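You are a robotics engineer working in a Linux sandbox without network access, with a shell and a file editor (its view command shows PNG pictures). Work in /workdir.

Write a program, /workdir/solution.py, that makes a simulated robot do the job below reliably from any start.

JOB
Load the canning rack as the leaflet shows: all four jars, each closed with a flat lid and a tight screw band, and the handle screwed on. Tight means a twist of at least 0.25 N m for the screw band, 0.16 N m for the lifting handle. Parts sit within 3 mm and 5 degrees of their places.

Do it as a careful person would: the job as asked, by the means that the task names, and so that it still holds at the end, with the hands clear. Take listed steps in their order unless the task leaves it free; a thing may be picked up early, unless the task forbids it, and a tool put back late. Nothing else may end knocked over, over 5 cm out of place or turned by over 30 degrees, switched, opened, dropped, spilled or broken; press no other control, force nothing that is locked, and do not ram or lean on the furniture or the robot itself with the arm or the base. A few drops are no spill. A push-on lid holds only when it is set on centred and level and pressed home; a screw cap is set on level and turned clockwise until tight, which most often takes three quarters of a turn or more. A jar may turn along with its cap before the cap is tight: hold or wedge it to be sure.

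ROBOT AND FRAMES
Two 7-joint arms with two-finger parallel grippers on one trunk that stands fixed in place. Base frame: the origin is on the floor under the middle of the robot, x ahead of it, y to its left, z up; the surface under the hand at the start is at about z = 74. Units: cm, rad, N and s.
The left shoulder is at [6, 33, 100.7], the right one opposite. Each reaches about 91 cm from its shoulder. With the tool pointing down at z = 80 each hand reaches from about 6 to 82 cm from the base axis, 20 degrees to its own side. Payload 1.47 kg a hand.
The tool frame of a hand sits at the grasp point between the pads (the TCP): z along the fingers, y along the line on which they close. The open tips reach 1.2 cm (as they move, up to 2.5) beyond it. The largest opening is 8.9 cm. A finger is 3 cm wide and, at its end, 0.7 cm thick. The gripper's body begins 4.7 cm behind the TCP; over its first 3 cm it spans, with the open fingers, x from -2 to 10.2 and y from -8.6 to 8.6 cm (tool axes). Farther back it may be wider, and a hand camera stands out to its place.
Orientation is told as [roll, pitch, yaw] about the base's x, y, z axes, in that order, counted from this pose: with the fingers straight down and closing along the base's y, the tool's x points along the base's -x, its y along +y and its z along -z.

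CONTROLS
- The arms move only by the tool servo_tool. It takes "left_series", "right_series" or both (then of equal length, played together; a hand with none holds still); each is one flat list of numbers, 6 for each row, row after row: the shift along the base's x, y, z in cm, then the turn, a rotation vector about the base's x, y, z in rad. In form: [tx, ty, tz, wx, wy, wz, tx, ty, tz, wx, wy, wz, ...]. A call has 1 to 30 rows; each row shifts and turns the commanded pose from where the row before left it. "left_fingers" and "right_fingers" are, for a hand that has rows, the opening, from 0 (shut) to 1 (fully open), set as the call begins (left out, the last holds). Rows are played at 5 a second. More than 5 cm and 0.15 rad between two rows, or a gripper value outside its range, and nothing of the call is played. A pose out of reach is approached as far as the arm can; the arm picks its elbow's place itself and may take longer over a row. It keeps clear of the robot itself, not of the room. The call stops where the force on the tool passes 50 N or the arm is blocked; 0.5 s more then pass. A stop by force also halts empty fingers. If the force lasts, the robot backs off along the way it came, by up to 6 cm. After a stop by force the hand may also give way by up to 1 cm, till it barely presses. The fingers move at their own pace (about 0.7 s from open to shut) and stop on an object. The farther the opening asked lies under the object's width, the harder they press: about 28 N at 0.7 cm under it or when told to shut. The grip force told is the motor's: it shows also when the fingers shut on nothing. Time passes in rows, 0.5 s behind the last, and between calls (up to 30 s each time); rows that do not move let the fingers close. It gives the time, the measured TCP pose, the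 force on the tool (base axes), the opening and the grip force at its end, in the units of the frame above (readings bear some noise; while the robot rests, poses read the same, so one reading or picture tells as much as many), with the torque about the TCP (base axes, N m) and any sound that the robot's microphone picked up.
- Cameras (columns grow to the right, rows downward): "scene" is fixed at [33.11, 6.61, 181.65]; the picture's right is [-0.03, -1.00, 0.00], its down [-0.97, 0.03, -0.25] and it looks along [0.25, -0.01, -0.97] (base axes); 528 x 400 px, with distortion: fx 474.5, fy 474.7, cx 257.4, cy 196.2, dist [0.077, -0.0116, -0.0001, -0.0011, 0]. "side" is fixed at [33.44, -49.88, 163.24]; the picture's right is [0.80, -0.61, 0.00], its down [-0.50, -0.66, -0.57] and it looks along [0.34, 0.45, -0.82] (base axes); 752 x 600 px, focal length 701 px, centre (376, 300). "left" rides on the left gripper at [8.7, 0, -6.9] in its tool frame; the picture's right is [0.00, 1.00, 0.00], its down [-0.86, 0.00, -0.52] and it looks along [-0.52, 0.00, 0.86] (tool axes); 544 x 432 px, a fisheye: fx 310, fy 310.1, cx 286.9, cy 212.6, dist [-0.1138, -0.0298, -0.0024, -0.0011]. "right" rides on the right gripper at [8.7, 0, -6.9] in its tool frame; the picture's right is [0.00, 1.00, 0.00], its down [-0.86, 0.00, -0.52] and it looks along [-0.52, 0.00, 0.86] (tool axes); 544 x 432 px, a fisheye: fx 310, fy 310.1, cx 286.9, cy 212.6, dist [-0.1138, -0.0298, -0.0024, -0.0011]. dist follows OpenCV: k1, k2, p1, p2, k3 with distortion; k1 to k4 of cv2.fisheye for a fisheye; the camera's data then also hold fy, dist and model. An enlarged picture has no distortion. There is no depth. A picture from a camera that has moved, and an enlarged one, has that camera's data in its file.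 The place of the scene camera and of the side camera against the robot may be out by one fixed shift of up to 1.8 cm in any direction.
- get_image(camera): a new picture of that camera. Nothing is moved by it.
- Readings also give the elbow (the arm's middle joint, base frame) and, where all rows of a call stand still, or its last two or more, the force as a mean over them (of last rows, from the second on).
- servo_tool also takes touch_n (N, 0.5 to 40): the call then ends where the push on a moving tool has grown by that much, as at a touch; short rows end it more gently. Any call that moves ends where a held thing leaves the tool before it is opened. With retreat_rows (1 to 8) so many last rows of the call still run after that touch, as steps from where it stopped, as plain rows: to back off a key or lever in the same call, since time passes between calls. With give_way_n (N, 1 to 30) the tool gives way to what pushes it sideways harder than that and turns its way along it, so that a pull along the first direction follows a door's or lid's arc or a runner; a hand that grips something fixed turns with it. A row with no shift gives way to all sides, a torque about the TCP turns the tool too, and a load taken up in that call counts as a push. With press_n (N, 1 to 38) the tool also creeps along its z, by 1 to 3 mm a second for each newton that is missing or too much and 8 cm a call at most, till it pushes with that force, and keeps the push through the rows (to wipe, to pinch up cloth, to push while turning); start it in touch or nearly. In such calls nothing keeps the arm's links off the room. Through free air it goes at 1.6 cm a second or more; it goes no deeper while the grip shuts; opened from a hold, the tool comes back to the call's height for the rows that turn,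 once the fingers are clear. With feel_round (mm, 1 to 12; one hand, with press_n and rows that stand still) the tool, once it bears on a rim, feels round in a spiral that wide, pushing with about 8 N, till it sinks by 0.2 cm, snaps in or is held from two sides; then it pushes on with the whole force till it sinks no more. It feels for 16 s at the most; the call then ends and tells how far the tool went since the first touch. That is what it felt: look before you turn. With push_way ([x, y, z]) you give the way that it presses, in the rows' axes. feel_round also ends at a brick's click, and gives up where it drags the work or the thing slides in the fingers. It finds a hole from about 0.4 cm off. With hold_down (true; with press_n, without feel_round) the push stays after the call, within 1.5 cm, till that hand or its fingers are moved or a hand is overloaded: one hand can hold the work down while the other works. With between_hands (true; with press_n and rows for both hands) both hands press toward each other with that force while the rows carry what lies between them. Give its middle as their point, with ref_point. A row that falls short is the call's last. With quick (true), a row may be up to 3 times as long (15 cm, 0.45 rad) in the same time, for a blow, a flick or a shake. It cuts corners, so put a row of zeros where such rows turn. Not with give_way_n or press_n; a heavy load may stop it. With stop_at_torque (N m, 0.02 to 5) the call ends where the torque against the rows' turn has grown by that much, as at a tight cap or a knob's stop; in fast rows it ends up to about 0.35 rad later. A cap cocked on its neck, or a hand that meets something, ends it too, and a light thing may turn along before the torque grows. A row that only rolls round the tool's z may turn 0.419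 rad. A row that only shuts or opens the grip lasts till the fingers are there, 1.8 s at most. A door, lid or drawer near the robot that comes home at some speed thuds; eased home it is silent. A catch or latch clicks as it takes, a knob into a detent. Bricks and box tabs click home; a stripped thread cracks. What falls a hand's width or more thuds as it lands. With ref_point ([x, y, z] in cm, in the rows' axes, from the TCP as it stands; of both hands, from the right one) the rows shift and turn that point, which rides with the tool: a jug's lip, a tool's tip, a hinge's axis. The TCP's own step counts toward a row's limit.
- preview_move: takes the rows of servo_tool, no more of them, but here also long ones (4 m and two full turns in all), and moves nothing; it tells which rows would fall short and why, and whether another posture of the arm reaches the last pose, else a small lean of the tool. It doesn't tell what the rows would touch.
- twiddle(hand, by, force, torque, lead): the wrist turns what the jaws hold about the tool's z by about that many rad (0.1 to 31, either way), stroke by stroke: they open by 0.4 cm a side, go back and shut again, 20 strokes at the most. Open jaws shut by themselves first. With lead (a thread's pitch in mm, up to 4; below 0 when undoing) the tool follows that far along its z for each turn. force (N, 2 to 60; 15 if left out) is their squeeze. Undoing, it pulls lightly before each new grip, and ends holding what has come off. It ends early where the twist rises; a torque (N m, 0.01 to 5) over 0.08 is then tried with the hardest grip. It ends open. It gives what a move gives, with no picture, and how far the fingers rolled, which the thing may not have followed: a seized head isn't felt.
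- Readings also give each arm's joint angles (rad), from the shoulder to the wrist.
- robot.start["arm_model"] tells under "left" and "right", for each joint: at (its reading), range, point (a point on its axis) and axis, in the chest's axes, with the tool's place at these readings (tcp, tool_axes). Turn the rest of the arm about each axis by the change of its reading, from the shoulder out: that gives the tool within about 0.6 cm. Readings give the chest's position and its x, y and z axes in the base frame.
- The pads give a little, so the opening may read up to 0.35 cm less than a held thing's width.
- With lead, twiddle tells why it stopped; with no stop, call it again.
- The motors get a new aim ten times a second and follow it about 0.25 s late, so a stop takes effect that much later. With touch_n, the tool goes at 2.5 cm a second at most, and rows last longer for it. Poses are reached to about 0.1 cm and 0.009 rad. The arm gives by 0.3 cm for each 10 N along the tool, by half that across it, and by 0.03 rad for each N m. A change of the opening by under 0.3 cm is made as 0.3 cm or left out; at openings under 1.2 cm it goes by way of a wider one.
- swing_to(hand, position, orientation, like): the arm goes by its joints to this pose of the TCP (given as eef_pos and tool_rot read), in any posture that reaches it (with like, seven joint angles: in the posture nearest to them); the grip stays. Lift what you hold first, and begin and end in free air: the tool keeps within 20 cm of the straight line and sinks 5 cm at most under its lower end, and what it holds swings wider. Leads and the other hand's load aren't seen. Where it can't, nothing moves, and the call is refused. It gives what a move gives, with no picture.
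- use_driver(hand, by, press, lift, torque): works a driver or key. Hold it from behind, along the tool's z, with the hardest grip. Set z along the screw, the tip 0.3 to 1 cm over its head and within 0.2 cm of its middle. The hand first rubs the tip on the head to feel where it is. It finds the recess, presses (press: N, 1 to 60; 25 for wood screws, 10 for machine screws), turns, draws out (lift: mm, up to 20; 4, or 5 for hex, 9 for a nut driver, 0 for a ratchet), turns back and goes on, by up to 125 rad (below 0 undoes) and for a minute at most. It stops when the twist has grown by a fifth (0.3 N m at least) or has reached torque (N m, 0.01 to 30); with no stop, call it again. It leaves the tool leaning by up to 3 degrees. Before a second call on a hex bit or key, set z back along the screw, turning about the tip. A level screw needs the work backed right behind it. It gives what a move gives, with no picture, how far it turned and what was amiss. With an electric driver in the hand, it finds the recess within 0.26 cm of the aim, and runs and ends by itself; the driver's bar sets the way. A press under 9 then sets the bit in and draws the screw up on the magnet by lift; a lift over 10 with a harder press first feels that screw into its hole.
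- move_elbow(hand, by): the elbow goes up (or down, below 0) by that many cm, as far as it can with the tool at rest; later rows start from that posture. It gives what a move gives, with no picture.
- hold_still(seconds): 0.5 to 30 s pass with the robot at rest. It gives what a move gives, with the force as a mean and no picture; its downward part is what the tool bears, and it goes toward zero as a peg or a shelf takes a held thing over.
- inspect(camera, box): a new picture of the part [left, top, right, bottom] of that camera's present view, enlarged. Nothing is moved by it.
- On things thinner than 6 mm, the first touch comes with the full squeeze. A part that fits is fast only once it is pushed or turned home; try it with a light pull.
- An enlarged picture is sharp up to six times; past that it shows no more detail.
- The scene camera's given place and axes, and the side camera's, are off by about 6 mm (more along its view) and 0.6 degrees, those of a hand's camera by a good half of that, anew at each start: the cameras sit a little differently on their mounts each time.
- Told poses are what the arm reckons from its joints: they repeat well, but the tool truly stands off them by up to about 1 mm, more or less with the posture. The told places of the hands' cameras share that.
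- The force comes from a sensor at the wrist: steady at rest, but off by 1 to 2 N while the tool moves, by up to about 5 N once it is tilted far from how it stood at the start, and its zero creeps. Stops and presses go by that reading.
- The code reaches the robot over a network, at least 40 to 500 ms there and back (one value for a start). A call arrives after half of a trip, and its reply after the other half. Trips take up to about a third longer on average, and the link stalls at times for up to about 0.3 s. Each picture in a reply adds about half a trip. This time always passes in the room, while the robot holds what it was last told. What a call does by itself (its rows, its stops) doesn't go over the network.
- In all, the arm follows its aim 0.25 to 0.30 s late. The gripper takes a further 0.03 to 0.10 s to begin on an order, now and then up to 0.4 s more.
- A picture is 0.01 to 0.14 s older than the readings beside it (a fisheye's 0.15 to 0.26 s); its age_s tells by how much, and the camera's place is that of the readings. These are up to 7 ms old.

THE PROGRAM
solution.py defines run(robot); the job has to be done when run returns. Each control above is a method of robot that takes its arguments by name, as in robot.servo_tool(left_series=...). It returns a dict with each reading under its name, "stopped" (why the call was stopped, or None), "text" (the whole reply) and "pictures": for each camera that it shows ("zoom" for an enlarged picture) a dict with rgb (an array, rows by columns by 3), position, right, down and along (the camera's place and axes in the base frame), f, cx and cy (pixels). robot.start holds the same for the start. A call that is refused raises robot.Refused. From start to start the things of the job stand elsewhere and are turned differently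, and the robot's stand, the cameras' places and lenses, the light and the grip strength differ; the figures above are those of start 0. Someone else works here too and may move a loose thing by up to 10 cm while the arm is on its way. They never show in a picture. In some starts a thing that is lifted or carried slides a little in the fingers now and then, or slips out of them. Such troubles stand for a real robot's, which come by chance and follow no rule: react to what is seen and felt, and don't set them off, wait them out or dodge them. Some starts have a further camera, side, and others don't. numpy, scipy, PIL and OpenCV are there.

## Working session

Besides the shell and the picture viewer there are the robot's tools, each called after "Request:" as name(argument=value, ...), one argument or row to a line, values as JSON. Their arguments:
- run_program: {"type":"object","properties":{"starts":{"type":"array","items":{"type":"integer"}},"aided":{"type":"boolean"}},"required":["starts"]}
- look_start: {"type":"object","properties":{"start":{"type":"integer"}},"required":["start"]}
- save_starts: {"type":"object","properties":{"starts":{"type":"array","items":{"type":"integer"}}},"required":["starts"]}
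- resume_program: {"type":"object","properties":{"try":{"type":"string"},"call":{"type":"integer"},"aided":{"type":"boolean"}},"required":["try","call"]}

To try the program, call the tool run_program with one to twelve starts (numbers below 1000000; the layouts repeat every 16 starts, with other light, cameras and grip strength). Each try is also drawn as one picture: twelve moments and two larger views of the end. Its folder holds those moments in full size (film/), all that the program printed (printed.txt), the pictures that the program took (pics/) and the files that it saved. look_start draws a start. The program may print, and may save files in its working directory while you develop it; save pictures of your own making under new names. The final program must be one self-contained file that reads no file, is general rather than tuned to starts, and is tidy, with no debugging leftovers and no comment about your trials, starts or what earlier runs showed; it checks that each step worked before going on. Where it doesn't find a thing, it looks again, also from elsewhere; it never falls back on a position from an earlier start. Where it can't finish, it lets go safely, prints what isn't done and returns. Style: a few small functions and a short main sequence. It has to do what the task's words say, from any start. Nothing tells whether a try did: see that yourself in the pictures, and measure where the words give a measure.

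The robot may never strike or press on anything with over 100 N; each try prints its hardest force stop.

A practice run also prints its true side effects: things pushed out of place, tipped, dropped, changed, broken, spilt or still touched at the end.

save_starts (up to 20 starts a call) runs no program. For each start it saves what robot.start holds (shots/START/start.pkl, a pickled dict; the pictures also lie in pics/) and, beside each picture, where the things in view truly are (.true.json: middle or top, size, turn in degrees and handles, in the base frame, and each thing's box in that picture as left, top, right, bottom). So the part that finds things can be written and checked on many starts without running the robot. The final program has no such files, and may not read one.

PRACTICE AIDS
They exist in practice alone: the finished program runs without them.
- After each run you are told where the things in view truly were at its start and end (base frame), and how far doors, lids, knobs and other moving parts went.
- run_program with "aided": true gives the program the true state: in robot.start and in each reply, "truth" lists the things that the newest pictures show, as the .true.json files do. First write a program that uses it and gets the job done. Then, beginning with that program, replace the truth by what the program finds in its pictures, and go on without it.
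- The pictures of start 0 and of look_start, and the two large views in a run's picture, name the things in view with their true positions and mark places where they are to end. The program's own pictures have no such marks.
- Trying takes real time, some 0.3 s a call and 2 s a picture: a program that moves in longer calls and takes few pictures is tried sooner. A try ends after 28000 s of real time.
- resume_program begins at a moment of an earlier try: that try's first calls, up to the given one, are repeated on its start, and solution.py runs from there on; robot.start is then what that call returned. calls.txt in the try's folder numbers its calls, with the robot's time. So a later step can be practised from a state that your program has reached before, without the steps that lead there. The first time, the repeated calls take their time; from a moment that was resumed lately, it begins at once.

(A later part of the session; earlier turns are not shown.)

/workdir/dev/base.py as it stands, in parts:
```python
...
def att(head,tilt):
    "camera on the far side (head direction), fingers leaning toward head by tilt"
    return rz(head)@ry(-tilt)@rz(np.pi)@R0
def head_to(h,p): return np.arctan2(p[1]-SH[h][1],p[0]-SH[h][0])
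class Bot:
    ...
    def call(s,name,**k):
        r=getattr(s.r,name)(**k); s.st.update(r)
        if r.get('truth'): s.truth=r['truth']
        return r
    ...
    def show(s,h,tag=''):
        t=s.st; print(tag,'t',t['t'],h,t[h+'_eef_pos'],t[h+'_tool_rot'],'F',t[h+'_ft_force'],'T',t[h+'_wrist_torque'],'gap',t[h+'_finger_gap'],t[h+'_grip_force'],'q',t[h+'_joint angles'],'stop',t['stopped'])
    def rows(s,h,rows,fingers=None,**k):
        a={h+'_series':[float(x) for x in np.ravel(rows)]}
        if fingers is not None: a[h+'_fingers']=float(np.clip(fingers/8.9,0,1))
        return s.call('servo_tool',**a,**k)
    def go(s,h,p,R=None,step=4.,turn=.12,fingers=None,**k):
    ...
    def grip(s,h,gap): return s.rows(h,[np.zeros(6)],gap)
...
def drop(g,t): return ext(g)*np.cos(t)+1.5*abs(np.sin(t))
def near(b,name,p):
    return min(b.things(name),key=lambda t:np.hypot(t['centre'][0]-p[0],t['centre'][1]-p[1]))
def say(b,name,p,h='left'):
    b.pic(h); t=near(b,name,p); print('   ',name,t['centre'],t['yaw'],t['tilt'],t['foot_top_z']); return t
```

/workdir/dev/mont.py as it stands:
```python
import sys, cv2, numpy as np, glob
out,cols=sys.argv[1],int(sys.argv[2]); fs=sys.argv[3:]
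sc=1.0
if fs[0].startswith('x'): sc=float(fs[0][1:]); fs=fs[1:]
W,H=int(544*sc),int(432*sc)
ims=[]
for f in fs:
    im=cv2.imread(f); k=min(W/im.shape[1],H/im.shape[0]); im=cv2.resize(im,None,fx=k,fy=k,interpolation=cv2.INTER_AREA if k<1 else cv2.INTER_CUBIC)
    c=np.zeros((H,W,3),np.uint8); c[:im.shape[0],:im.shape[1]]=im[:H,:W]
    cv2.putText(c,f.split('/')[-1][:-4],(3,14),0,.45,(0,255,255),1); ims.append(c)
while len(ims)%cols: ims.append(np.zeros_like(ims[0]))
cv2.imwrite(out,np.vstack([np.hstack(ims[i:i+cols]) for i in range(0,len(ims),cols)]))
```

Request:
run_program(
  starts=[0],
  aided=true,
)

```text
start 0: the program ran to its end; ended at 77 s after 68 calls; force stops 0; side effects: cn band2 is still touched; picture: runs/006_start0/film.png
truly, at the start (base frame, cm): canning rack middle [69.5, 8.1, 75.4], turned 105.0 degrees; canning jar middle [70.3, 33.3, 77.3], turned -16.0 degrees; flat lid middle [52.0, 17.0, 76.2], turned -90.0 degrees; canning jar middle [66.4, 25.3, 77.3], turned -177.0 degrees; flat lid middle [52.0, 9.0, 76.2], turned -90.0 degrees; canning jar middle [79.8, 46.5, 77.3], turned 151.0 degrees; flat lid middle [52.0, 1.0, 76.2], turned -90.0 degrees; canning jar middle [86.8, 34.0, 77.3], turned 166.0 degrees; flat lid middle [52.0, -7.0, 76.2], turned -90.0 degrees; screw band middle [61.1, -14.5, 74.7], turned -176.0 degrees; screw band middle [80.7, -21.1, 74.7], turned -177.0 degrees; screw band middle [42.1, -3.6, 74.7], turned 98.0 degrees; screw band middle [51.7, -17.6, 74.7], turned 9.0 degrees; lifting handle middle [63.0, -36.6, 75.7], turned 157.0 degrees; lid stand middle [52.0, 5.0, 75.0], turned -90.0 degrees
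truly, at the end (base frame, cm): canning rack middle [69.5, 8.1, 75.4], turned 105.0 degrees; canning jar middle [70.3, 33.3, 77.3], turned -16.0 degrees; flat lid middle [63.7, 10.6, 81.7], turned 50.0 degrees; canning jar middle [63.8, 11.5, 78.2], turned 177.0 degrees; flat lid middle [52.0, 9.0, 76.2], turned -90.0 degrees; canning jar middle [79.8, 46.5, 77.3], turned 151.0 degrees; flat lid middle [52.0, 1.0, 76.2], turned -90.0 degrees; canning jar middle [86.8, 34.0, 77.3], turned 166.0 degrees; flat lid middle [52.0, -7.0, 76.2], turned -90.0 degrees; screw band middle [61.1, -14.5, 74.7], turned -176.0 degrees; screw band middle [80.7, -21.1, 74.7], turned -177.0 degrees; screw band middle [64.1, 11.4, 82.6], turned -24.0 degrees; screw band middle [51.7, -17.6, 74.7], turned 9.0 degrees; lifting handle middle [63.0, -36.6, 75.7], turned 157.0 degrees; lid stand middle [52.0, 5.0, 75.0], turned -90.0 degrees; leaflet middle [96.5, -2.3, 87.3], turned -88.0 degrees
31] [-0.003, 0.005, 2.944] F [-0.8, 0.3, 8.0] T [0.06, -0.06, 0.03] gap 5.28 27.5 q [-0.143, 0.744, 0.675, 1.508, -0.511, 1.065, 0.456] stop None
    screw band [64.0, 11.4, 82.6] 114.0 0 [81.9, 83.3]
      jar [63.8, 11.5, 78.2] 177.0 rack 105.0
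turn4 t 64.4 left [64.01, 11.32, 84.31] [-0.005, 0.005, 2.646] F [0.1, 0.4, 7.9] T [0.08, -0.08, 0.03] gap 5.28 27.9 q [-0.175, 0.759, 0.721, 1.51, -0.548, 1.075, 0.176] stop None
    screw band [63.9, 11.5, 82.6] 97.0 0 [81.9, 83.3]
      jar [63.8, 11.5, 78.2] 177.0 rack 105.0
turn5 t 66.1 left [64.05, 11.32, 84.31] [-0.007, 0.009, 2.342] F [0.0, 0.5, 7.9] T [0.05, -0.09, 0.04] gap 5.28 27.9 q [-0.204, 0.777, 0.766, 1.511, -0.586, 1.082, -0.106] stop None
    screw band [64.0, 11.5, 82.6] 79.0 1 [81.8, 83.3]
      jar [63.8, 11.5, 78.2] 177.0 rack 105.0
turn6 t 67.7 left [64.07, 11.37, 84.29] [-0.007, 0.007, 2.044] F [-0.6, 0.9, 8.2] T [0.06, -0.12, 0.02] gap 5.28 27.7 q [-0.232, 0.798, 0.81, 1.506, -0.621, 1.098, -0.387] stop None
    screw band [64.0, 11.6, 82.6] 62.0 1 [81.8, 83.3]
      jar [63.8, 11.5, 78.2] 177.0 rack 105.0
turn7 t 69.4 left [64.05, 11.32, 84.29] [-0.009, 0.007, 1.745] F [-0.6, 0.3, 9.3] T [0.03, -0.14, 0.02] gap 5.28 28.3 q [-0.258, 0.819, 0.852, 1.503, -0.658, 1.112, -0.668] stop None
    screw band [64.0, 11.5, 82.6] 45.0 1 [81.8, 83.3]
      jar [63.8, 11.5, 78.2] 177.0 rack 105.0
turn8 t 71.1 left [64.07, 11.3, 84.3] [-0.01, 0.002, 1.445] F [0.6, -0.4, 8.3] T [-0.06, -0.03, 0.04] gap 5.28 28.0 q [-0.279, 0.84, 0.89, 1.499, -0.695, 1.129, -0.949] stop None
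    screw band [64.1, 11.5, 82.6] 28.0 1 [81.8, 83.3]
      jar [63.8, 11.5, 78.2] 177.0 rack 105.0
turn9 t 72.7 left [64.0, 11.33, 84.29] [-0.01, 0.0, 1.143] F [0.3, -0.3, 8.3] T [-0.06, -0.07, 0.03] gap 5.28 27.9 q [-0.304, 0.86, 0.932, 1.499, -0.731, 1.145, -1.236] stop None
    screw band [64.0, 11.5, 82.6] 11.0 1 [81.8, 83.3]
      jar [63.8, 11.5, 78.2] 177.0 rack 105.0
turn10 t 74.5 left [64.07, 11.34, 84.28] [-0.009, 0.0, 0.844] F [-0.5, 0.2, 7.9] T [-0.01, -0.06, 0.02] gap 5.28 28.1 q [-0.321, 0.885, 0.969, 1.489, -0.764, 1.168, -1.52] stop None
    screw band [64.1, 11.5, 82.6] -6.0 1 [81.8, 83.3]
      jar [63.8, 11.5, 78.2] 177.0 rack 105.0
turn11 t 76.1 left [64.05, 11.27, 84.3] [-0.007, -0.002, 0.541] F [-0.1, 0.7, 8.0] T [-0.09, -0.08, 0.02] gap 5.28 28.2 q [-0.335, 0.909, 1.005, 1.482, -0.799, 1.189, -1.808] stop None
    screw band [64.1, 11.4, 82.6] -24.0 1 [81.8, 83.3]
      jar [63.8, 11.5, 78.2] 177.0 rack 105.0
```

```bash
cd /workdir; d=$(ls -d runs/* | tail -1); cat $d/printed.txt | cut -c1-300; cat $d/calls.txt | tail -32|head -12
```

```text
jar held t 9.2 left [66.38, 25.35, 79.57] [0.0, 0.002, 2.54] F [-0.1, -0.1, 0.0] T [0.01, -0.01, 0.0] gap 5.55 27.8 q [0.255, 0.668, -0.157, 1.614, 0.127, 0.867, -0.555] stop None
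lifted t 11.5 left [66.44, 25.27, 88.91] [-0.002, 0.0, 2.539] F [0.1, -0.1, -2.2] T [0.02, 0.02, -0.01] gap 5.55 28.3 q [0.257, 0.545, -0.166, 1.531, 0.096, 1.073, -0.532] stop None
    canning jar [66.6, 25.3, 86.6] -177.0 0 [83.3, 89.9]
    canning jar [63.9, 11.4, 80.3] 179.0 1 [76.9, 83.6]
set t 18.3 left [63.71, 11.39, 80.92] [0.005, -0.002, 2.543] F [0.2, 0.1, -1.9] T [0.0, 0.02, 0.0] gap 5.47 26.9 q [0.452, 0.672, -0.119, 1.56, 0.099, 0.918, -0.3] stop stopped in row 14 (left hand): the force on the tool changed by as much as was asked; the commanded pose now lies on the row's line
    canning jar [63.9, 11.4, 78.2] 179.0 1 [74.9, 81.6]
    canning jar [63.9, 11.4, 78.2] 179.0 0 [74.9, 81.5]
lid held t 26.5 left [52.02, 17.0, 78.36] [0.0, 0.0, 3.14] F [-0.3, 0.0, 2.2] T [-0.01, -0.04, 0.01] gap 4.53 27.5 q [0.52, 0.354, -0.187, 2.175, 0.112, 0.62, 0.253] stop None
    flat lid [52.0, 17.2, 76.2] -90.0 1 [76.0, 76.5]
    flat lid [52.0, 17.1, 87.0] -90.0 5 [86.6, 87.4]
    flat lid [63.9, 11.5, 82.8] -90.0 5 [82.4, 83.2]
set t 34.7 left [63.92, 11.36, 84.19] [-0.002, -0.002, 3.142] F [-0.2, 0.2, 0.1] T [-0.03, -0.01, 0.0] gap 0.4 26.1 q [0.513, 0.637, -0.201, 1.525, 0.14, 0.995, 0.276] stop stopped in row 6 (left hand): the held thing left the tool; the commanded pose is now the measured one
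    flat lid [63.8, 11.5, 83.0] 180.0 90 [80.2, 85.8]
    flat lid [63.8, 12.3, 81.7] -104.0 10 [81.0, 82.3]
    canning jar [63.8, 11.5, 78.2] 178.0 0 [74.9, 81.5]
band held t 45.6 left [42.17, -3.6, 76.57] [-0.002, 0.003, 2.643] F [0.0, 0.0, -0.2] T [0.0, -0.01, -0.01] gap 5.28 27.8 q [0.126, 0.588, 0.695, 2.037, -0.578, 0.714, 0.689] stop None
    screw band [42.1, -3.5, 74.8] 97.0 0 [74.1, 75.5]
    screw band [42.0, -3.5, 87.3] 97.0 0 [86.5, 88.0]
    screw band [63.8, 11.4, 83.0] -178.0 0 [82.3, 83.8]
set t 55.5 left [63.85, 11.4, 84.33] [0.0, 0.002, -2.145] F [-0.1, 0.0, 0.6] T [0.01, 0.01, 0.0] gap 5.28 27.8 q [-0.021, 0.682, 0.497, 1.524, -0.361, 1.026, 1.566] stop stopped in row 7 (left hand): the force on the tool changed by as much as was asked; the commanded pose now lies on the row's line
    screw band [63.8, 11.4, 82.6] -178.0 0 [81.9, 83.3]
    flat lid [63.8, 12.4, 81.7] -104.0 0 [81.5, 81.9]
turn0 t 57.6 left [64.0, 11.28, 84.32] [0.002, 0.004, -2.438] F [-1.5, 0.2, 7.9] T [0.17, 0.02, 0.03] gap 5.28 27.4 q [-0.051, 0.7, 0.541, 1.513, -0.398, 1.037, 1.293] stop None
    screw band [64.0, 11.3, 82.6] 165.0 0 [81.9, 83.3]
      jar [63.8, 11.5, 78.2] 178.0 rack 105.0
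turn1 t 59.2 left [64.01, 11.29, 84.32] [0.0, 0.003, -2.742] F [-0.2, 0.0, 7.8] T [0.12, 0.0, 0.02] gap 5.28 28.2 q [-0.084, 0.714, 0.586, 1.511, -0.435, 1.045, 1.011] stop None
    screw band [64.0, 11.4, 82.6] 148.0 0 [81.9, 83.3]
      jar [63.8, 11.5, 78.2] 178.0 rack 105.0
turn2 t 60.9 left [63.95, 11.27, 84.31] [0.0, 0.01, -3.042] F [-0.3, 0.2, 8.0] T [0.17, 0.06, 0.03] gap 5.28 27.6 q [-0.115, 0.723, 0.632, 1.522, -0.475, 1.045, 0.735] stop None
    screw band [63.9, 11.4, 82.6] 131.0 0 [81.8, 83.3]
      jar [63.8, 11.5, 78.2] 178.0 rack 105.0
turn3 t 62.7 left [64.05, 11.28, 84.31] [-0.003, 0.005, 2.944] F [-0.8, 0.3, 8.0] T [0.06, -0.06, 0.03] gap 5.28 27.5 q [-0.143, 0.744, 0.675, 1.508, -0.511, 1.065, 0.456] stop None
    screw band [64.0, 11.4, 82.6] 114.0 0 [81.9, 83.3]
      jar [63.8, 11.5, 78.2] 177.0 rack 105.0
turn4 t 64.4 left [64.01, 11.32, 84.31] [-0.005, 0.005, 2.646] F [0.1, 0.4, 7.9] T [0.08, -0.08, 0.03] gap 5.28 27.9 q [-0.175, 0.759, 0.721, 1.51, -0.548, 1.075, 0.176] stop None
    screw band [63.9, 11.5, 82.6] 97.0 0 [81.9, 83.3]
      jar [63.8, 11.5, 78.2] 177.0 rack 105.0
turn5 t 66.1 left [64.05, 11.32, 84.31] [-0.007, 0.009, 2.342] F [0.0, 0.5, 7.9] T [0.05, -0.09, 0.04] gap 5.28 27.9 q [-0.204, 0.777, 0.766, 1.511, -0.586, 1.082, -0.106] stop None
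    screw band [64.0, 11.5, 82.6] 79.0 1 [81.8, 83.3]
      jar [63.8, 11.5, 78.2] 177.0 rack 105.0
turn6 t 67.7 left [64.07, 11.37, 84.29] [-0.007, 0.007, 2.044] F [-0.6, 0.9, 8.2] T [0.06, -0.12, 0.02] gap 5.28 27.7 q [-0.232, 0.798, 0.81, 1.506, -0.621, 1.098, -0.387] stop None
    screw band [64.0, 11.6, 82.6] 62.0 1 [81.8, 83.3]
      jar [63.8, 11.5, 78.2] 177.0 rack 105.0
turn7 t 69.4 left [64.05, 11.32, 84.29] [-0.009, 0.007, 1.745] F [-0.6, 0.3, 9.3] T [0.03, -0.14, 0.02] gap 5.28 28.3 q [-0.258, 0.819, 0.852, 1.503, -0.658, 1.112, -0.668] stop None
    screw band [64.0, 11.5, 82.6] 45.0 1 [81.8, 83.3]
      jar [63.8, 11.5, 78.2] 177.0 rack 105.0
turn8 t 71.1 left [64.07, 11.3, 84.3] [-0.01, 0.002, 1.445] F [0.6, -0.4, 8.3] T [-0.06, -0.03, 0.04] gap 5.28 28.0 q [-0.279, 0.84, 0.89, 1.499, -0.695, 1.129, -0.949] stop None
    screw band [64.1, 11.5, 82.6] 28.0 1 [81.8, 83.3]
      jar [63.8, 11.5, 78.2] 177.0 rack 105.0
turn9 t 72.7 left [64.0, 11.33, 84.29] [-0.01, 0.0, 1.143] F [0.3, -0.3, 8.3] T [-0.06, -0.07, 0.03] gap 5.28 27.9 q [-0.304, 0.86, 0.932, 1.499, -0.731, 1.145, -1.236] stop None
    screw band [64.0, 11.5, 82.6] 11.0 1 [81.8, 83.3]
      jar [63.8, 11.5, 78.2] 177.0 rack 105.0
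turn10 t 74.5 left [64.07, 11.34, 84.28] [-0.009, 0.0, 0.844] F [-0.5, 0.2, 7.9] T [-0.01, -0.06, 0.02] gap 5.28 28.1 q [-0.321, 0.885, 0.969, 1.489, -0.764, 1.168, -1.52] stop None
    screw band [64.1, 11.5, 82.6] -6.0 1 [81.8, 83.3]
      jar [63.8, 11.5, 78.2] 177.0 rack 105.0
turn11 t 76.1 left [64.05, 11.27, 84.3] [-0.007, -0.002, 0.541] F [-0.1, 0.7, 8.0] T [-0.09, -0.08, 0.02] gap 5.28 28.2 q [-0.335, 0.909, 1.005, 1.482, -0.799, 1.189, -1.808] stop None
    screw band [64.1, 11.4, 82.6] -24.0 1 [81.8, 83.3]
      jar [63.8, 11.5, 78.2] 177.0 rack 105.0
37 47.9 s get_image
38 48.2 s inspect
39 51.9 s servo_tool
40 53.0 s servo_tool
41 53.2 s get_image
42 55.5 s servo_tool
43 55.7 s get_image
44 56.0 s get_image
45 57.6 s servo_tool
46 57.8 s get_image
47 59.2 s servo_tool
48 59.5 s get_image
```

```bash
cd /workdir; d=runs/006_start0; ls $d/pics | grep png | tr '\n' ' '; python3 dev/mont.py v/a.png 3 $(ls $d/pics/*.png | sed -n '5,16p')
```

```text
000_left.png 000_right.png 000_scene.png 000_side.png 009_left.png 012_left.png 015_left.png 018_left.png 023_left.png 026_left.png 027_zoom.png 030_left.png 033_left.png 036_left.png 037_left.png 042_left.png 045_left.png 046_zoom.png 050_left.png 052_left.png 053_left.png 055_left.png 058_left.png 060_left.png 062_left.png 065_left.png 067_left.png 069_left.png 072_left.png 074_left.png 076_left.png 079_left.png 081_left.png 
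```

View /workdir/v/a.png

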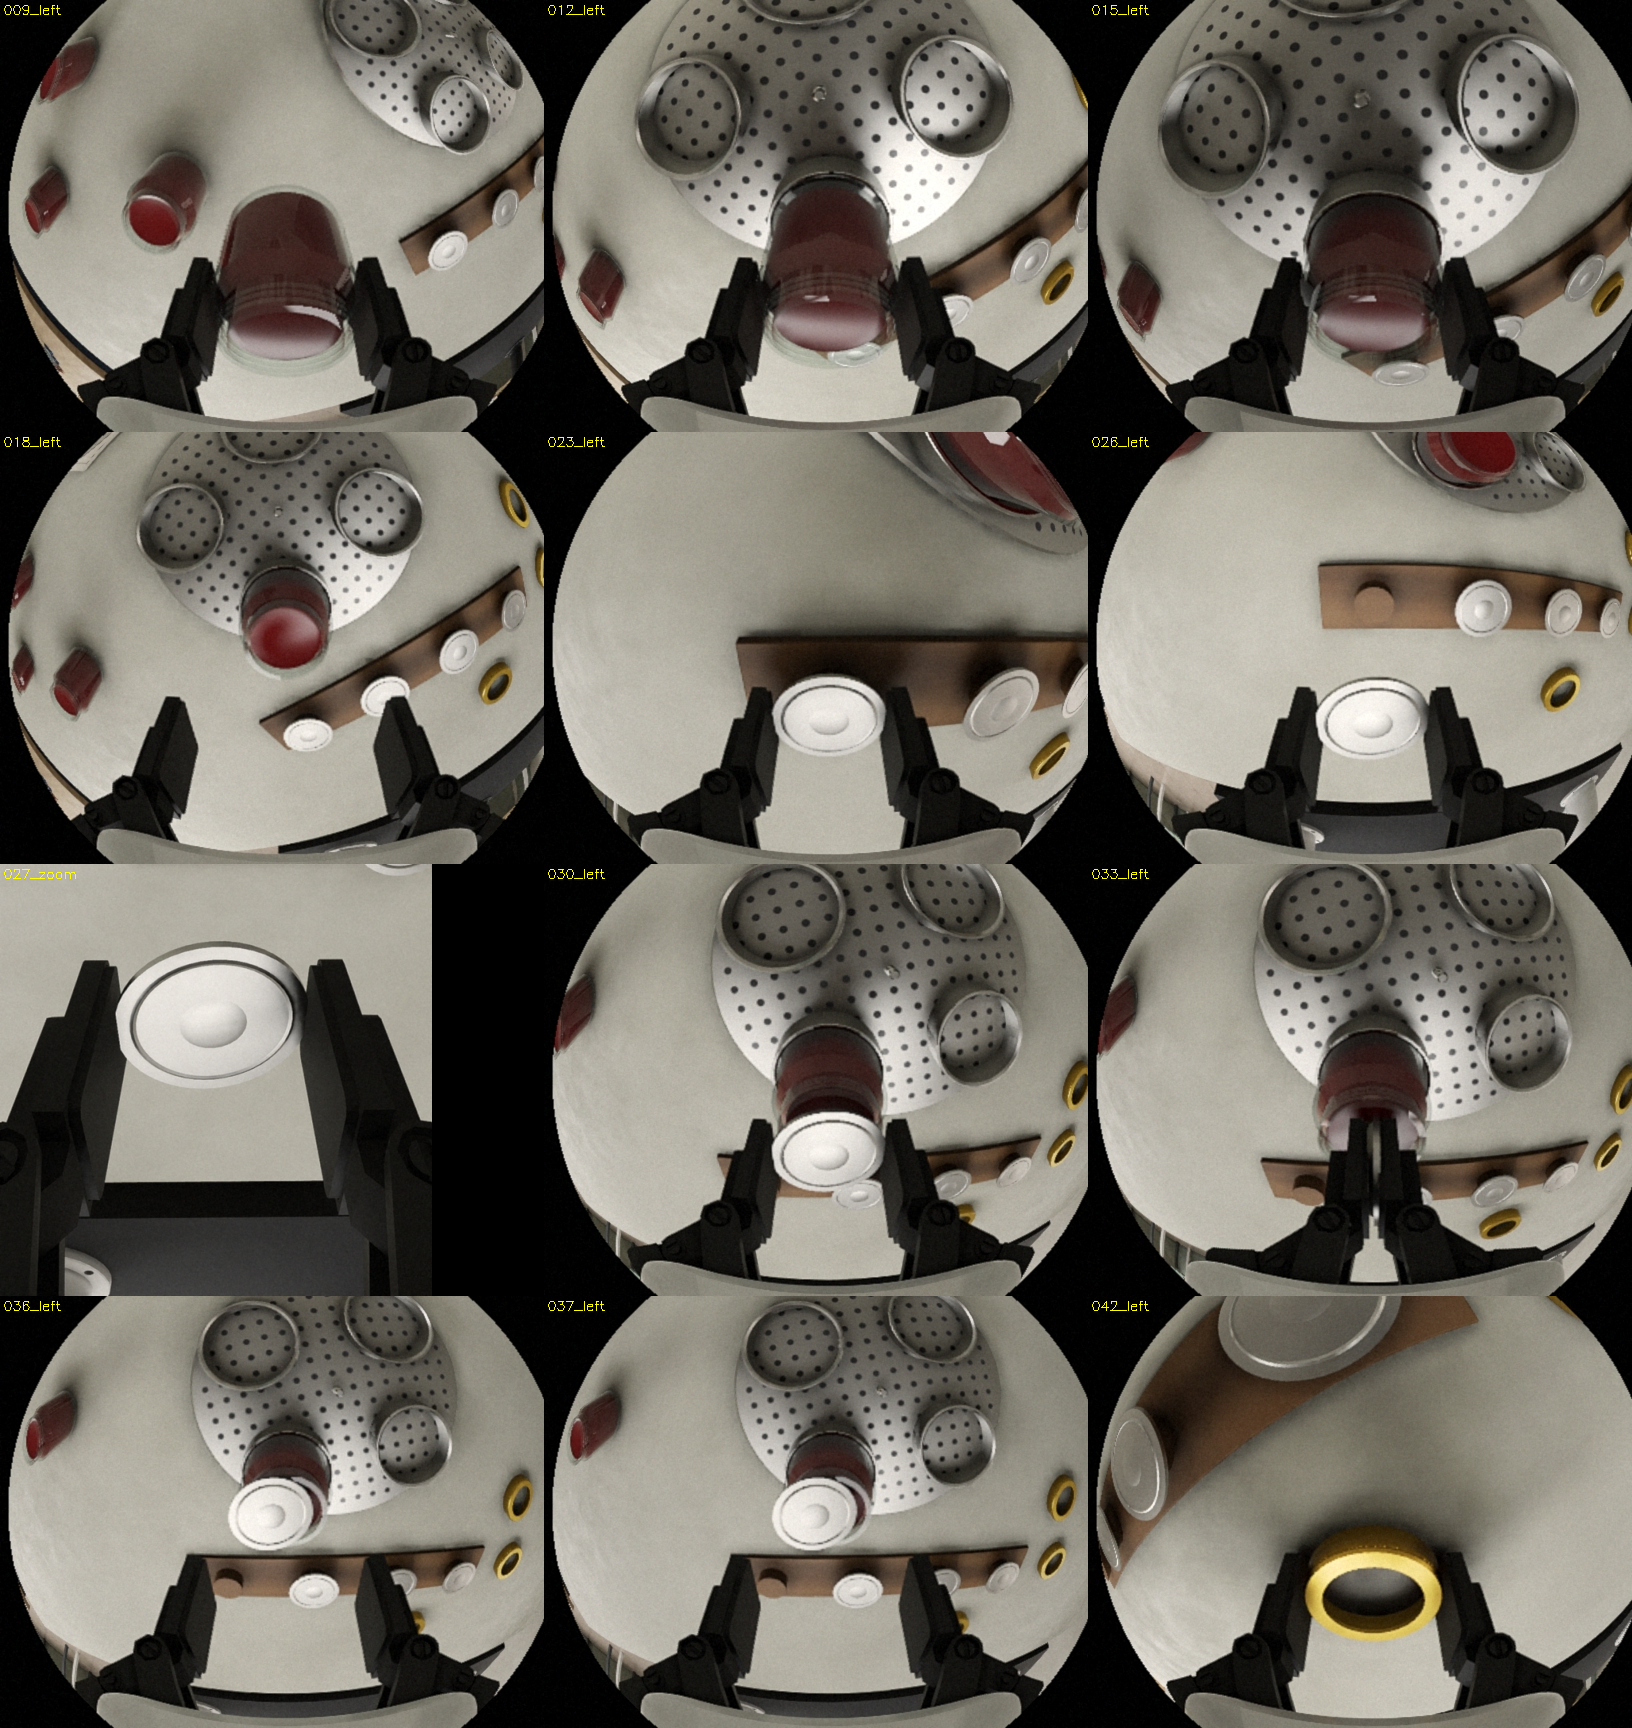

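```bash
cd /workdir; cat > dev/e5.py <<'E'
def run(robot):
    b=Bot(robot); h='left'
    b.call('swing_to',hand=h,position=[55,15,98],orientation=[0,0,3.0])
    Z=lambda p,z:np.array([p[0],p[1],z])
    for Lp,tilt,low,g in [([52,17],0,75.5,0),([52,9],0,75.5,4.3),([52,1],.4,75.3,0),([52,-7],.4,75.3,4.3),([52,17],0,75.7,4.4),([52,9],0,75.7,4.1),([52,1],.4,75.6,4.4),([52,-7],.4,75.6,4.3)]:
        print('==',Lp,tilt,low,g)
        hd=head_to(h,Lp)*.5; R=att(hd,tilt); u=np.array([np.cos(hd),np.sin(hd),0])
        Lp=np.array(near(b,'flat lid',Lp)['centre'])
        off=-u*(1.7*np.sin(tilt)-.7*np.cos(tilt)*(tilt>0))
        P=Z(Lp,low+drop(4.5,tilt))+off
        b.go(h,P+[0,0,6],R,fingers=5.6); b.go(h,P,R); b.grip(h,g); b.show(h,'lid held');say(b,'flat lid',Lp)
        b.go(h,P+[0,0,6],R); say(b,'flat lid',Lp)
        b.go(h,P+[3,3,6],R); b.go(h,P+[0,0,.5],R); say(b,'flat lid',Lp); b.call('inspect',camera=h,box=[187,200,387,400])
        b.go(h,P+[0,0,-.5],R,step=.1,touch_n=1.5); b.show(h,'set'); say(b,'flat lid',Lp)
        b.grip(h,5.6); b.go(h,P+[0,0,6],R); say(b,'flat lid',Lp)
E
sed -i "s/'q',t\[h+'_joint angles'\],'stop',t\['stopped'\]/'stop',(t['stopped'] or '')[:70]/" dev/base.py
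cat dev/base.py dev/e5.py > solution.py
```

```text
(no output)
```

Request:
run_program(
  starts=[0],
  aided=true,
)

```text
start 0: the program ran to its end; ended at 120 s after 121 calls; force stops 0; side effects: none; picture: runs/007_start0/film.png
truly, at the start (base frame, cm): canning rack middle [69.5, 8.1, 75.4], turned 105.0 degrees; canning jar middle [70.3, 33.3, 77.3], turned -16.0 degrees; flat lid middle [52.0, 17.0, 76.2], turned -90.0 degrees; canning jar middle [66.4, 25.3, 77.3], turned -177.0 degrees; flat lid middle [52.0, 9.0, 76.2], turned -90.0 degrees; canning jar middle [79.8, 46.5, 77.3], turned 151.0 degrees; flat lid middle [52.0, 1.0, 76.2], turned -90.0 degrees; canning jar middle [86.8, 34.0, 77.3], turned 166.0 degrees; flat lid middle [52.0, -7.0, 76.2], turned -90.0 degrees; screw band middle [61.1, -14.5, 74.7], turned -176.0 degrees; screw band middle [80.7, -21.1, 74.7], turned -177.0 degrees; screw band middle [42.1, -3.6, 74.7], turned 98.0 degrees; screw band middle [51.7, -17.6, 74.7], turned 9.0 degrees; lifting handle middle [63.0, -36.6, 75.7], turned 157.0 degrees; lid stand middle [52.0, 5.0, 75.0], turned -90.0 degrees
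truly, at the end (base frame, cm): canning rack middle [69.5, 8.1, 75.4], turned 105.0 degrees; canning jar middle [70.3, 33.3, 77.3], turned -16.0 degrees; flat lid middle [51.9, 17.2, 76.2], turned -88.0 degrees; canning jar middle [66.4, 25.3, 77.3], turned -177.0 degrees; flat lid middle [52.0, 9.2, 76.2], turned -92.0 degrees; canning jar middle [79.8, 46.5, 77.3], turned 151.0 degrees; flat lid middle [52.3, 1.4, 76.2], turned -91.0 degrees; canning jar middle [86.8, 34.0, 77.3], turned 166.0 degrees; flat lid middle [52.1, -6.6, 76.2], turned -99.0 degrees; screw band middle [61.1, -14.5, 74.7], turned -176.0 degrees; screw band middle [80.7, -21.1, 74.7], turned -177.0 degrees; screw band middle [42.1, -3.6, 74.7], turned 98.0 degrees; screw band middle [51.7, -17.6, 74.7], turned 9.0 degrees; lifting handle middle [63.0, -36.6, 75.7], turned 157.0 degrees; lid stand middle [52.0, 5.0, 75.0], turned -90.0 degrees; leaflet middle [96.5, -2.3, 87.3], turned -88.0 degrees
 stop stopped in row 7 (left hand): the force on the tool changed by as much
    flat lid [52.0, -6.8, 76.2] -100.0 1 [76.0, 76.5]
    flat lid [52.0, -6.8, 76.2] -100.0 0 [76.0, 76.4]
== [52, 17] 0 75.7 4.4
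lid held t 66.3 left [52.05, 17.1, 78.05] [0.0, 0.0, 2.976] F [0.0, -0.3, 0.1] T [0.05, 0.0, 0.0] gap 4.45 0.6 stop 
    flat lid [52.0, 17.2, 76.2] -88.0 0 [76.0, 76.4]
    flat lid [51.9, 17.3, 82.2] -88.0 0 [82.0, 82.4]
    flat lid [51.9, 17.2, 76.6] -88.0 0 [76.4, 76.8]
set t 74.1 left [51.94, 17.09, 77.47] [0.0, 0.0, 2.972] F [0.0, -0.2, 0.2] T [0.04, -0.01, -0.01] gap 4.4 0.3 stop 
    flat lid [51.9, 17.2, 76.2] -88.0 0 [76.0, 76.4]
    flat lid [51.9, 17.2, 76.2] -88.0 0 [76.0, 76.4]
== [52, 9] 0 75.7 4.1
lid held t 80.8 left [51.97, 9.09, 78.07] [0.0, 0.004, 2.897] F [-0.2, -0.3, 0.1] T [0.04, -0.03, 0.0] gap 4.45 18.2 stop 
    flat lid [52.1, 9.2, 76.2] -92.0 1 [76.0, 76.5]
    flat lid [52.1, 9.2, 82.2] -92.0 1 [81.9, 82.5]
    flat lid [52.0, 9.2, 76.7] -92.0 1 [76.4, 76.9]
set t 87.9 left [51.95, 9.09, 78.06] [0.0, 0.002, 2.899] F [0.1, -0.1, 0.1] T [0.0, 0.0, -0.01] gap 4.45 18.2 stop stopped in row 7 (left hand): the force on the tool changed by as much
    flat lid [52.0, 9.2, 76.2] -92.0 1 [76.0, 76.5]
    flat lid [52.0, 9.2, 76.2] -92.0 0 [76.0, 76.4]
== [52, 1] 0.4 75.6 4.4
lid held t 95.1 left [52.12, 1.2, 78.31] [0.0, 0.396, 2.838] F [0.2, -0.3, -0.3] T [0.01, -0.01, -0.01] gap 4.47 1.0 stop 
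    flat lid [52.2, 1.4, 76.2] -90.0 0 [76.0, 76.4]
    flat lid [52.3, 1.4, 82.2] -90.0 0 [82.0, 82.4]
    flat lid [52.3, 1.5, 76.7] -90.0 0 [76.4, 76.9]
set t 102.6 left [52.16, 1.24, 78.1] [0.002, 0.4, 2.838] F [-0.2, 0.0, -0.2] T [-0.03, -0.05, -0.03] gap 4.47 0.9 stop stopped in row 9 (left hand): the force on the tool changed by as much
    flat lid [52.3, 1.4, 76.3] -91.0 0 [76.1, 76.5]
    flat lid [52.3, 1.4, 76.2] -91.0 0 [76.0, 76.4]
== [52, -7] 0.4 75.6 4.3
lid held t 109.5 left [51.97, -6.78, 78.33] [0.002, 0.401, 2.78] F [0.2, -0.4, 0.0] T [0.03, -0.01, 0.0] gap 4.45 17.6 stop 
    flat lid [52.1, -6.6, 76.2] -99.0 1 [76.0, 76.4]
    flat lid [52.1, -6.6, 82.1] -98.0 1 [81.9, 82.4]
    flat lid [52.1, -6.5, 76.7] -99.0 1 [76.5, 77.0]
set t 117.0 left [52.02, -6.83, 78.33] [0.002, 0.4, 2.78] F [-0.2, 0.0, 0.2] T [-0.03, -0.04, -0.02] gap 4.45 27.4 stop stopped in row 8 (left hand): the force on the tool changed by as much
    flat lid [52.1, -6.6, 76.2] -99.0 1 [76.0, 76.4]
    flat lid [52.1, -6.6, 76.2] -99.0 0 [76.0, 76.4]
```

```bash
cd /workdir; d=$(ls -d runs/* | tail -1); cat $d/printed.txt | cut -c1-200 | head -42
```

```text
== [52, 17] 0 75.5 0
lid held t 8.4 left [51.98, 17.04, 77.81] [0.005, 0.0, 2.974] F [0.1, 0.2, -0.1] T [-0.03, 0.02, -0.01] gap 4.4 27.8 stop 
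    flat lid [52.0, 17.2, 76.3] -89.0 2 [76.0, 76.5]
    flat lid [52.0, 17.1, 82.3] -89.0 2 [82.0, 82.6]
    flat lid [51.9, 17.2, 76.8] -89.0 2 [76.5, 77.1]
set t 15.3 left [51.96, 17.03, 77.82] [-0.003, -0.002, 2.976] F [-0.1, 0.1, -0.1] T [-0.02, -0.02, 0.0] gap 4.4 27.8 stop stopped in row 7 (left hand): the force on the tool changed by as much
    flat lid [52.0, 17.2, 76.3] -89.0 2 [76.0, 76.6]
    flat lid [52.0, 17.1, 76.2] -89.0 0 [76.0, 76.4]
== [52, 9] 0 75.5 4.3
lid held t 22.2 left [52.01, 9.05, 77.8] [0.0, 0.0, 2.897] F [-0.1, 0.1, 0.1] T [-0.02, -0.01, 0.0] gap 4.45 26.9 stop 
    flat lid [52.1, 9.2, 76.2] -91.0 0 [76.0, 76.4]
    flat lid [52.1, 9.1, 82.3] -91.0 0 [82.0, 82.5]
    flat lid [52.0, 9.1, 76.7] -91.0 0 [76.5, 76.9]
set t 29.3 left [51.93, 9.0, 77.83] [0.0, 0.002, 2.901] F [0.4, -0.1, 0.1] T [0.01, 0.03, 0.0] gap 4.45 26.3 stop stopped in row 7 (left hand): the force on the tool changed by as much
    flat lid [52.0, 9.1, 76.2] -91.0 0 [76.0, 76.4]
    flat lid [52.0, 9.1, 76.2] -91.0 0 [76.0, 76.4]
== [52, 1] 0.4 75.3 0
lid held t 37.0 left [52.0, 1.07, 78.07] [0.0, 0.405, 2.84] F [-0.1, -0.1, -0.1] T [-0.01, -0.05, -0.02] gap 4.47 27.4 stop 
    flat lid [52.1, 1.2, 76.2] -90.0 1 [76.0, 76.5]
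    flat lid [52.1, 1.1, 82.2] -90.0 1 [81.9, 82.4]
    flat lid [52.2, 1.2, 76.7] -90.0 1 [76.5, 77.0]
set t 44.4 left [52.05, 1.06, 78.09] [0.0, 0.4, 2.838] F [0.1, -0.4, 0.4] T [0.01, 0.02, -0.02] gap 4.47 27.5 stop stopped in row 8 (left hand): the force on the tool changed by as much
    flat lid [52.2, 1.3, 76.2] -90.0 1 [76.0, 76.5]
    flat lid [52.2, 1.2, 76.2] -90.0 0 [76.0, 76.4]
== [52, -7] 0.4 75.3 4.3
lid held t 51.4 left [51.91, -7.09, 78.06] [0.002, 0.4, 2.782] F [-0.1, -0.1, -0.1] T [-0.02, -0.03, -0.01] gap 4.47 17.7 stop 
    flat lid [52.0, -6.9, 76.2] -90.0 1 [76.0, 76.4]
    flat lid [52.1, -6.8, 82.3] -100.0 1 [82.0, 82.5]
    flat lid [52.0, -6.8, 76.6] -100.0 1 [76.4, 76.9]
set t 58.7 left [51.96, -6.96, 78.03] [0.002, 0.398, 2.784] F [0.0, -0.1, 0.3] T [-0.03, -0.05, -0.02] gap 4.45 27.1 stop stopped in row 7 (left hand): the force on the tool changed by as much
    flat lid [52.0, -6.8, 76.2] -100.0 1 [76.0, 76.5]
    flat lid [52.0, -6.8, 76.2] -100.0 0 [76.0, 76.4]
== [52, 17] 0 75.7 4.4
lid held t 66.3 left [52.05, 17.1, 78.05] [0.0, 0.0, 2.976] F [0.0, -0.3, 0.1] T [0.05, 0.0, 0.0] gap 4.45 0.6 stop 
    flat lid [52.0, 17.2, 76.2] -88.0 0 [76.0, 76.4]
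    flat lid [51.9, 17.3, 82.2] -88.0 0 [82.0, 82.4]
    flat lid [51.9, 17.2, 76.6] -88.0 0 [76.4, 76.8]
set t 74.1 left [51.94, 17.09, 77.47] [0.0, 0.0, 2.972] F [0.0, -0.2, 0.2] T [0.04, -0.01, -0.01] gap 4.4 0.3 stop 
    flat lid [51.9, 17.2, 76.2] -88.0 0 [76.0, 76.4]
    flat lid [51.9, 17.2, 76.2] -88.0 0 [76.0, 76.4]
== [52, 9] 0 75.7 4.1
lid held t 80.8 left [51.97, 9.09, 78.07] [0.0, 0.004, 2.897] F [-0.2, -0.3, 0.1] T [0.04, -0.03, 0.0] gap 4.45 18.2 stop 
```

```bash
cd /workdir; cat > dev/e6.py <<'E'
def run(robot):
    b=Bot(robot); h='left'
    b.call('swing_to',hand=h,position=[55,15,98],orientation=[0,0,3.0])
    C=np.array([69.5,8.0,0]); a=np.radians(104.6+45); K=C+6.6*np.array([np.cos(a),np.sin(a),0])
    Z=lambda p,z:np.array([p[0],p[1],z])
    R=att(-.6,0)
    J=[66.3,25.2]
    b.go(h,Z(J,88),R); b.go(h,Z(J,79.3),R); b.grip(h,0); b.show(h,'jar held')
    b.go(h,Z(J,89),R); b.grip(h,None); b.show(h,'lifted'); say(b,'canning jar',J)
    b.go(h,Z(K,89),R); b.go(h,Z(K,83),R); say(b,'canning jar',K)
    b.go(h,Z(K,79),R,step=.2,touch_n=4); b.show(h,'set'); say(b,'canning jar',K)
    b.grip(h,7.5); b.go(h,Z(K,89),R); t=say(b,'canning jar',K); top=t['foot_top_z'][1]; K=np.array(t['centre'])-[0,.1,0]
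    R=att(0,0); Lp=[52,16.9]
    b.go(h,Z(Lp,89),R,fingers=6); b.go(h,Z(Lp,75.6+2.33),R); b.grip(h,4.2); b.show(h,'lid held');say(b,'flat lid',Lp)
    b.go(h,Z(Lp,89),R); say(b,'flat lid',Lp)
    b.go(h,Z(K,89),R); b.go(h,Z(K,top+3.),R); say(b,'flat lid',K)
    b.go(h,Z(K,top+1.0),R,step=.1,touch_n=2); b.show(h,'set'); say(b,'flat lid',K)
    b.grip(h,6); b.go(h,Z(K,89),R); say(b,'flat lid',K); say(b,'canning jar',K);b.call('inspect',camera=h,box=[227,150,347,270])
    B=[42.1,-3.7]; R=att(-.5,0)
    b.go(h,Z(B,89),R,fingers=7); b.go(h,Z(B,74.3+2.2),R); b.grip(h,0); b.show(h,'band held');say(b,'screw band',B)
    b.go(h,Z(B,89),R); say(b,'screw band',B)
    R=att(1.0,0)
    b.go(h,Z(K,89),R); b.go(h,Z(K,top+3.3),R); say(b,'screw band',K)
    b.go(h,Z(K,top+0),R,step=.12,touch_n=3); b.show(h,'set'); say(b,'screw band',K); say(b,'flat lid',K)
    for i in range(12):
        r=b.rows(h,[[0,0,0,0,0,-.1]]*3,press_n=8); b.show(h,f'turn{i}'); say(b,'screw band',K); t=near(b,'canning jar',K); print('      jar',t['centre'],t['yaw'],'rack',near(b,'canning rack',K)['yaw'])
E
cat dev/base.py dev/e6.py > solution.py
```

```text
(no output)
```

Request:
run_program(
  starts=[0],
  aided=true,
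)

```text
start 0: the program ran to its end; ended at 77 s after 67 calls; force stops 0; side effects: cn band2 is still touched; picture: runs/008_start0/film.png
truly, at the start (base frame, cm): canning rack middle [69.5, 8.1, 75.4], turned 105.0 degrees; canning jar middle [70.3, 33.3, 77.3], turned -16.0 degrees; flat lid middle [52.0, 17.0, 76.2], turned -90.0 degrees; canning jar middle [66.4, 25.3, 77.3], turned -177.0 degrees; flat lid middle [52.0, 9.0, 76.2], turned -90.0 degrees; canning jar middle [79.8, 46.5, 77.3], turned 151.0 degrees; flat lid middle [52.0, 1.0, 76.2], turned -90.0 degrees; canning jar middle [86.8, 34.0, 77.3], turned 166.0 degrees; flat lid middle [52.0, -7.0, 76.2], turned -90.0 degrees; screw band middle [61.1, -14.5, 74.7], turned -176.0 degrees; screw band middle [80.7, -21.1, 74.7], turned -177.0 degrees; screw band middle [42.1, -3.6, 74.7], turned 98.0 degrees; screw band middle [51.7, -17.6, 74.7], turned 9.0 degrees; lifting handle middle [63.0, -36.6, 75.7], turned 157.0 degrees; lid stand middle [52.0, 5.0, 75.0], turned -90.0 degrees
truly, at the end (base frame, cm): canning rack middle [69.5, 8.0, 75.4], turned 105.0 degrees; canning jar middle [70.3, 33.3, 77.3], turned -16.0 degrees; flat lid middle [63.8, 11.3, 81.5], turned -102.0 degrees; canning jar middle [63.8, 11.3, 78.2], turned -177.0 degrees; flat lid middle [52.0, 9.0, 76.2], turned -90.0 degrees; canning jar middle [79.8, 46.5, 77.3], turned 151.0 degrees; flat lid middle [52.0, 1.0, 76.2], turned -90.0 degrees; canning jar middle [86.8, 34.0, 77.3], turned 166.0 degrees; flat lid middle [52.0, -7.0, 76.2], turned -90.0 degrees; screw band middle [61.1, -14.5, 74.7], turned -176.0 degrees; screw band middle [80.7, -21.1, 74.7], turned -177.0 degrees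; screw band middle [63.8, 11.3, 81.5], turned -24.0 degrees; screw band middle [51.7, -17.6, 74.7], turned 9.0 degrees; lifting handle middle [63.0, -36.6, 75.7], turned 157.0 degrees; lid stand middle [52.0, 5.0, 75.0], turned -90.0 degrees; leaflet middle [96.5, -2.3, 87.3], turned -88.0 degrees
   jar [63.7, 11.3, 78.2] -170.0 rack 105.0
turn1 t 59.3 left [63.86, 11.23, 83.5] [0.004, 0.005, -2.739] F [-0.6, 2.7, 7.3] T [-0.01, 0.11, 0.03] gap 5.28 27.6 stop 
    screw band [63.8, 11.3, 81.7] 148.0 0 [81.0, 82.4]
      jar [63.8, 11.3, 78.2] -173.0 rack 105.0
turn2 t 61.0 left [63.88, 11.2, 83.48] [0.003, 0.004, -3.039] F [1.0, 0.9, 6.7] T [0.07, -0.02, 0.03] gap 5.28 27.7 stop 
    screw band [63.8, 11.3, 81.7] 131.0 0 [81.0, 82.4]
      jar [63.8, 11.3, 78.2] -173.0 rack 105.0
turn3 t 62.7 left [63.84, 11.16, 83.46] [0.003, 0.009, 2.944] F [0.3, 0.8, 6.7] T [0.04, 0.04, 0.02] gap 5.28 27.6 stop 
    screw band [63.8, 11.3, 81.7] 114.0 0 [80.9, 82.4]
      jar [63.8, 11.3, 78.2] -173.0 rack 105.0
turn4 t 64.4 left [63.84, 11.12, 83.44] [0.002, 0.005, 2.644] F [0.6, 0.4, 6.5] T [-0.02, -0.04, 0.03] gap 5.28 28.1 stop 
    screw band [63.8, 11.3, 81.6] 96.0 0 [80.9, 82.3]
      jar [63.8, 11.3, 78.2] -173.0 rack 105.0
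turn5 t 66.1 left [63.84, 11.1, 83.41] [0.002, 0.007, 2.34] F [0.4, 0.1, 7.4] T [0.0, 0.0, 0.03] gap 5.28 27.5 stop 
    screw band [63.8, 11.3, 81.6] 79.0 0 [80.9, 82.3]
      jar [63.8, 11.3, 78.2] -173.0 rack 105.0
turn6 t 67.7 left [63.79, 11.09, 83.41] [-0.004, 0.009, 2.044] F [1.2, -0.4, 6.5] T [0.02, 0.07, 0.02] gap 5.28 27.3 stop 
    screw band [63.8, 11.3, 81.6] 62.0 0 [80.9, 82.3]
      jar [63.8, 11.3, 78.2] -175.0 rack 105.0
turn7 t 69.4 left [63.79, 11.08, 83.38] [-0.001, 0.005, 1.738] F [0.0, -0.3, 7.3] T [0.05, 0.19, 0.03] gap 5.28 27.2 stop 
    screw band [63.8, 11.3, 81.6] 45.0 0 [80.9, 82.3]
      jar [63.8, 11.3, 78.2] -175.0 rack 105.0
turn8 t 71.1 left [63.76, 11.08, 83.36] [-0.001, 0.004, 1.443] F [0.0, -0.3, 7.5] T [0.1, 0.15, 0.02] gap 5.28 27.7 stop 
    screw band [63.8, 11.3, 81.6] 28.0 0 [80.8, 82.3]
      jar [63.8, 11.3, 78.2] -175.0 rack 105.0
turn9 t 72.7 left [63.75, 11.09, 83.34] [0.002, 0.002, 1.143] F [-1.9, 0.5, 8.1] T [0.09, 0.15, 0.04] gap 5.28 27.6 stop 
    screw band [63.8, 11.3, 81.5] 10.0 0 [80.8, 82.2]
      jar [63.8, 11.3, 78.2] -176.0 rack 105.0
turn10 t 74.5 left [63.74, 11.11, 83.31] [0.003, 0.0, 0.843] F [-1.2, 1.4, 7.7] T [0.14, 0.14, 0.03] gap 5.28 27.3 stop 
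    screw band [63.8, 11.3, 81.5] -7.0 0 [80.8, 82.2]
      jar [63.8, 11.3, 78.2] -176.0 rack 105.0
turn11 t 76.1 left [63.73, 11.15, 83.29] [0.004, -0.004, 0.543] F [-3.3, 1.8, 8.3] T [0.16, 0.15, 0.03] gap 5.28 27.9 stop 
    screw band [63.8, 11.3, 81.5] -24.0 0 [80.8, 82.2]
      jar [63.8, 11.3, 78.2] -177.0 rack 105.0
```

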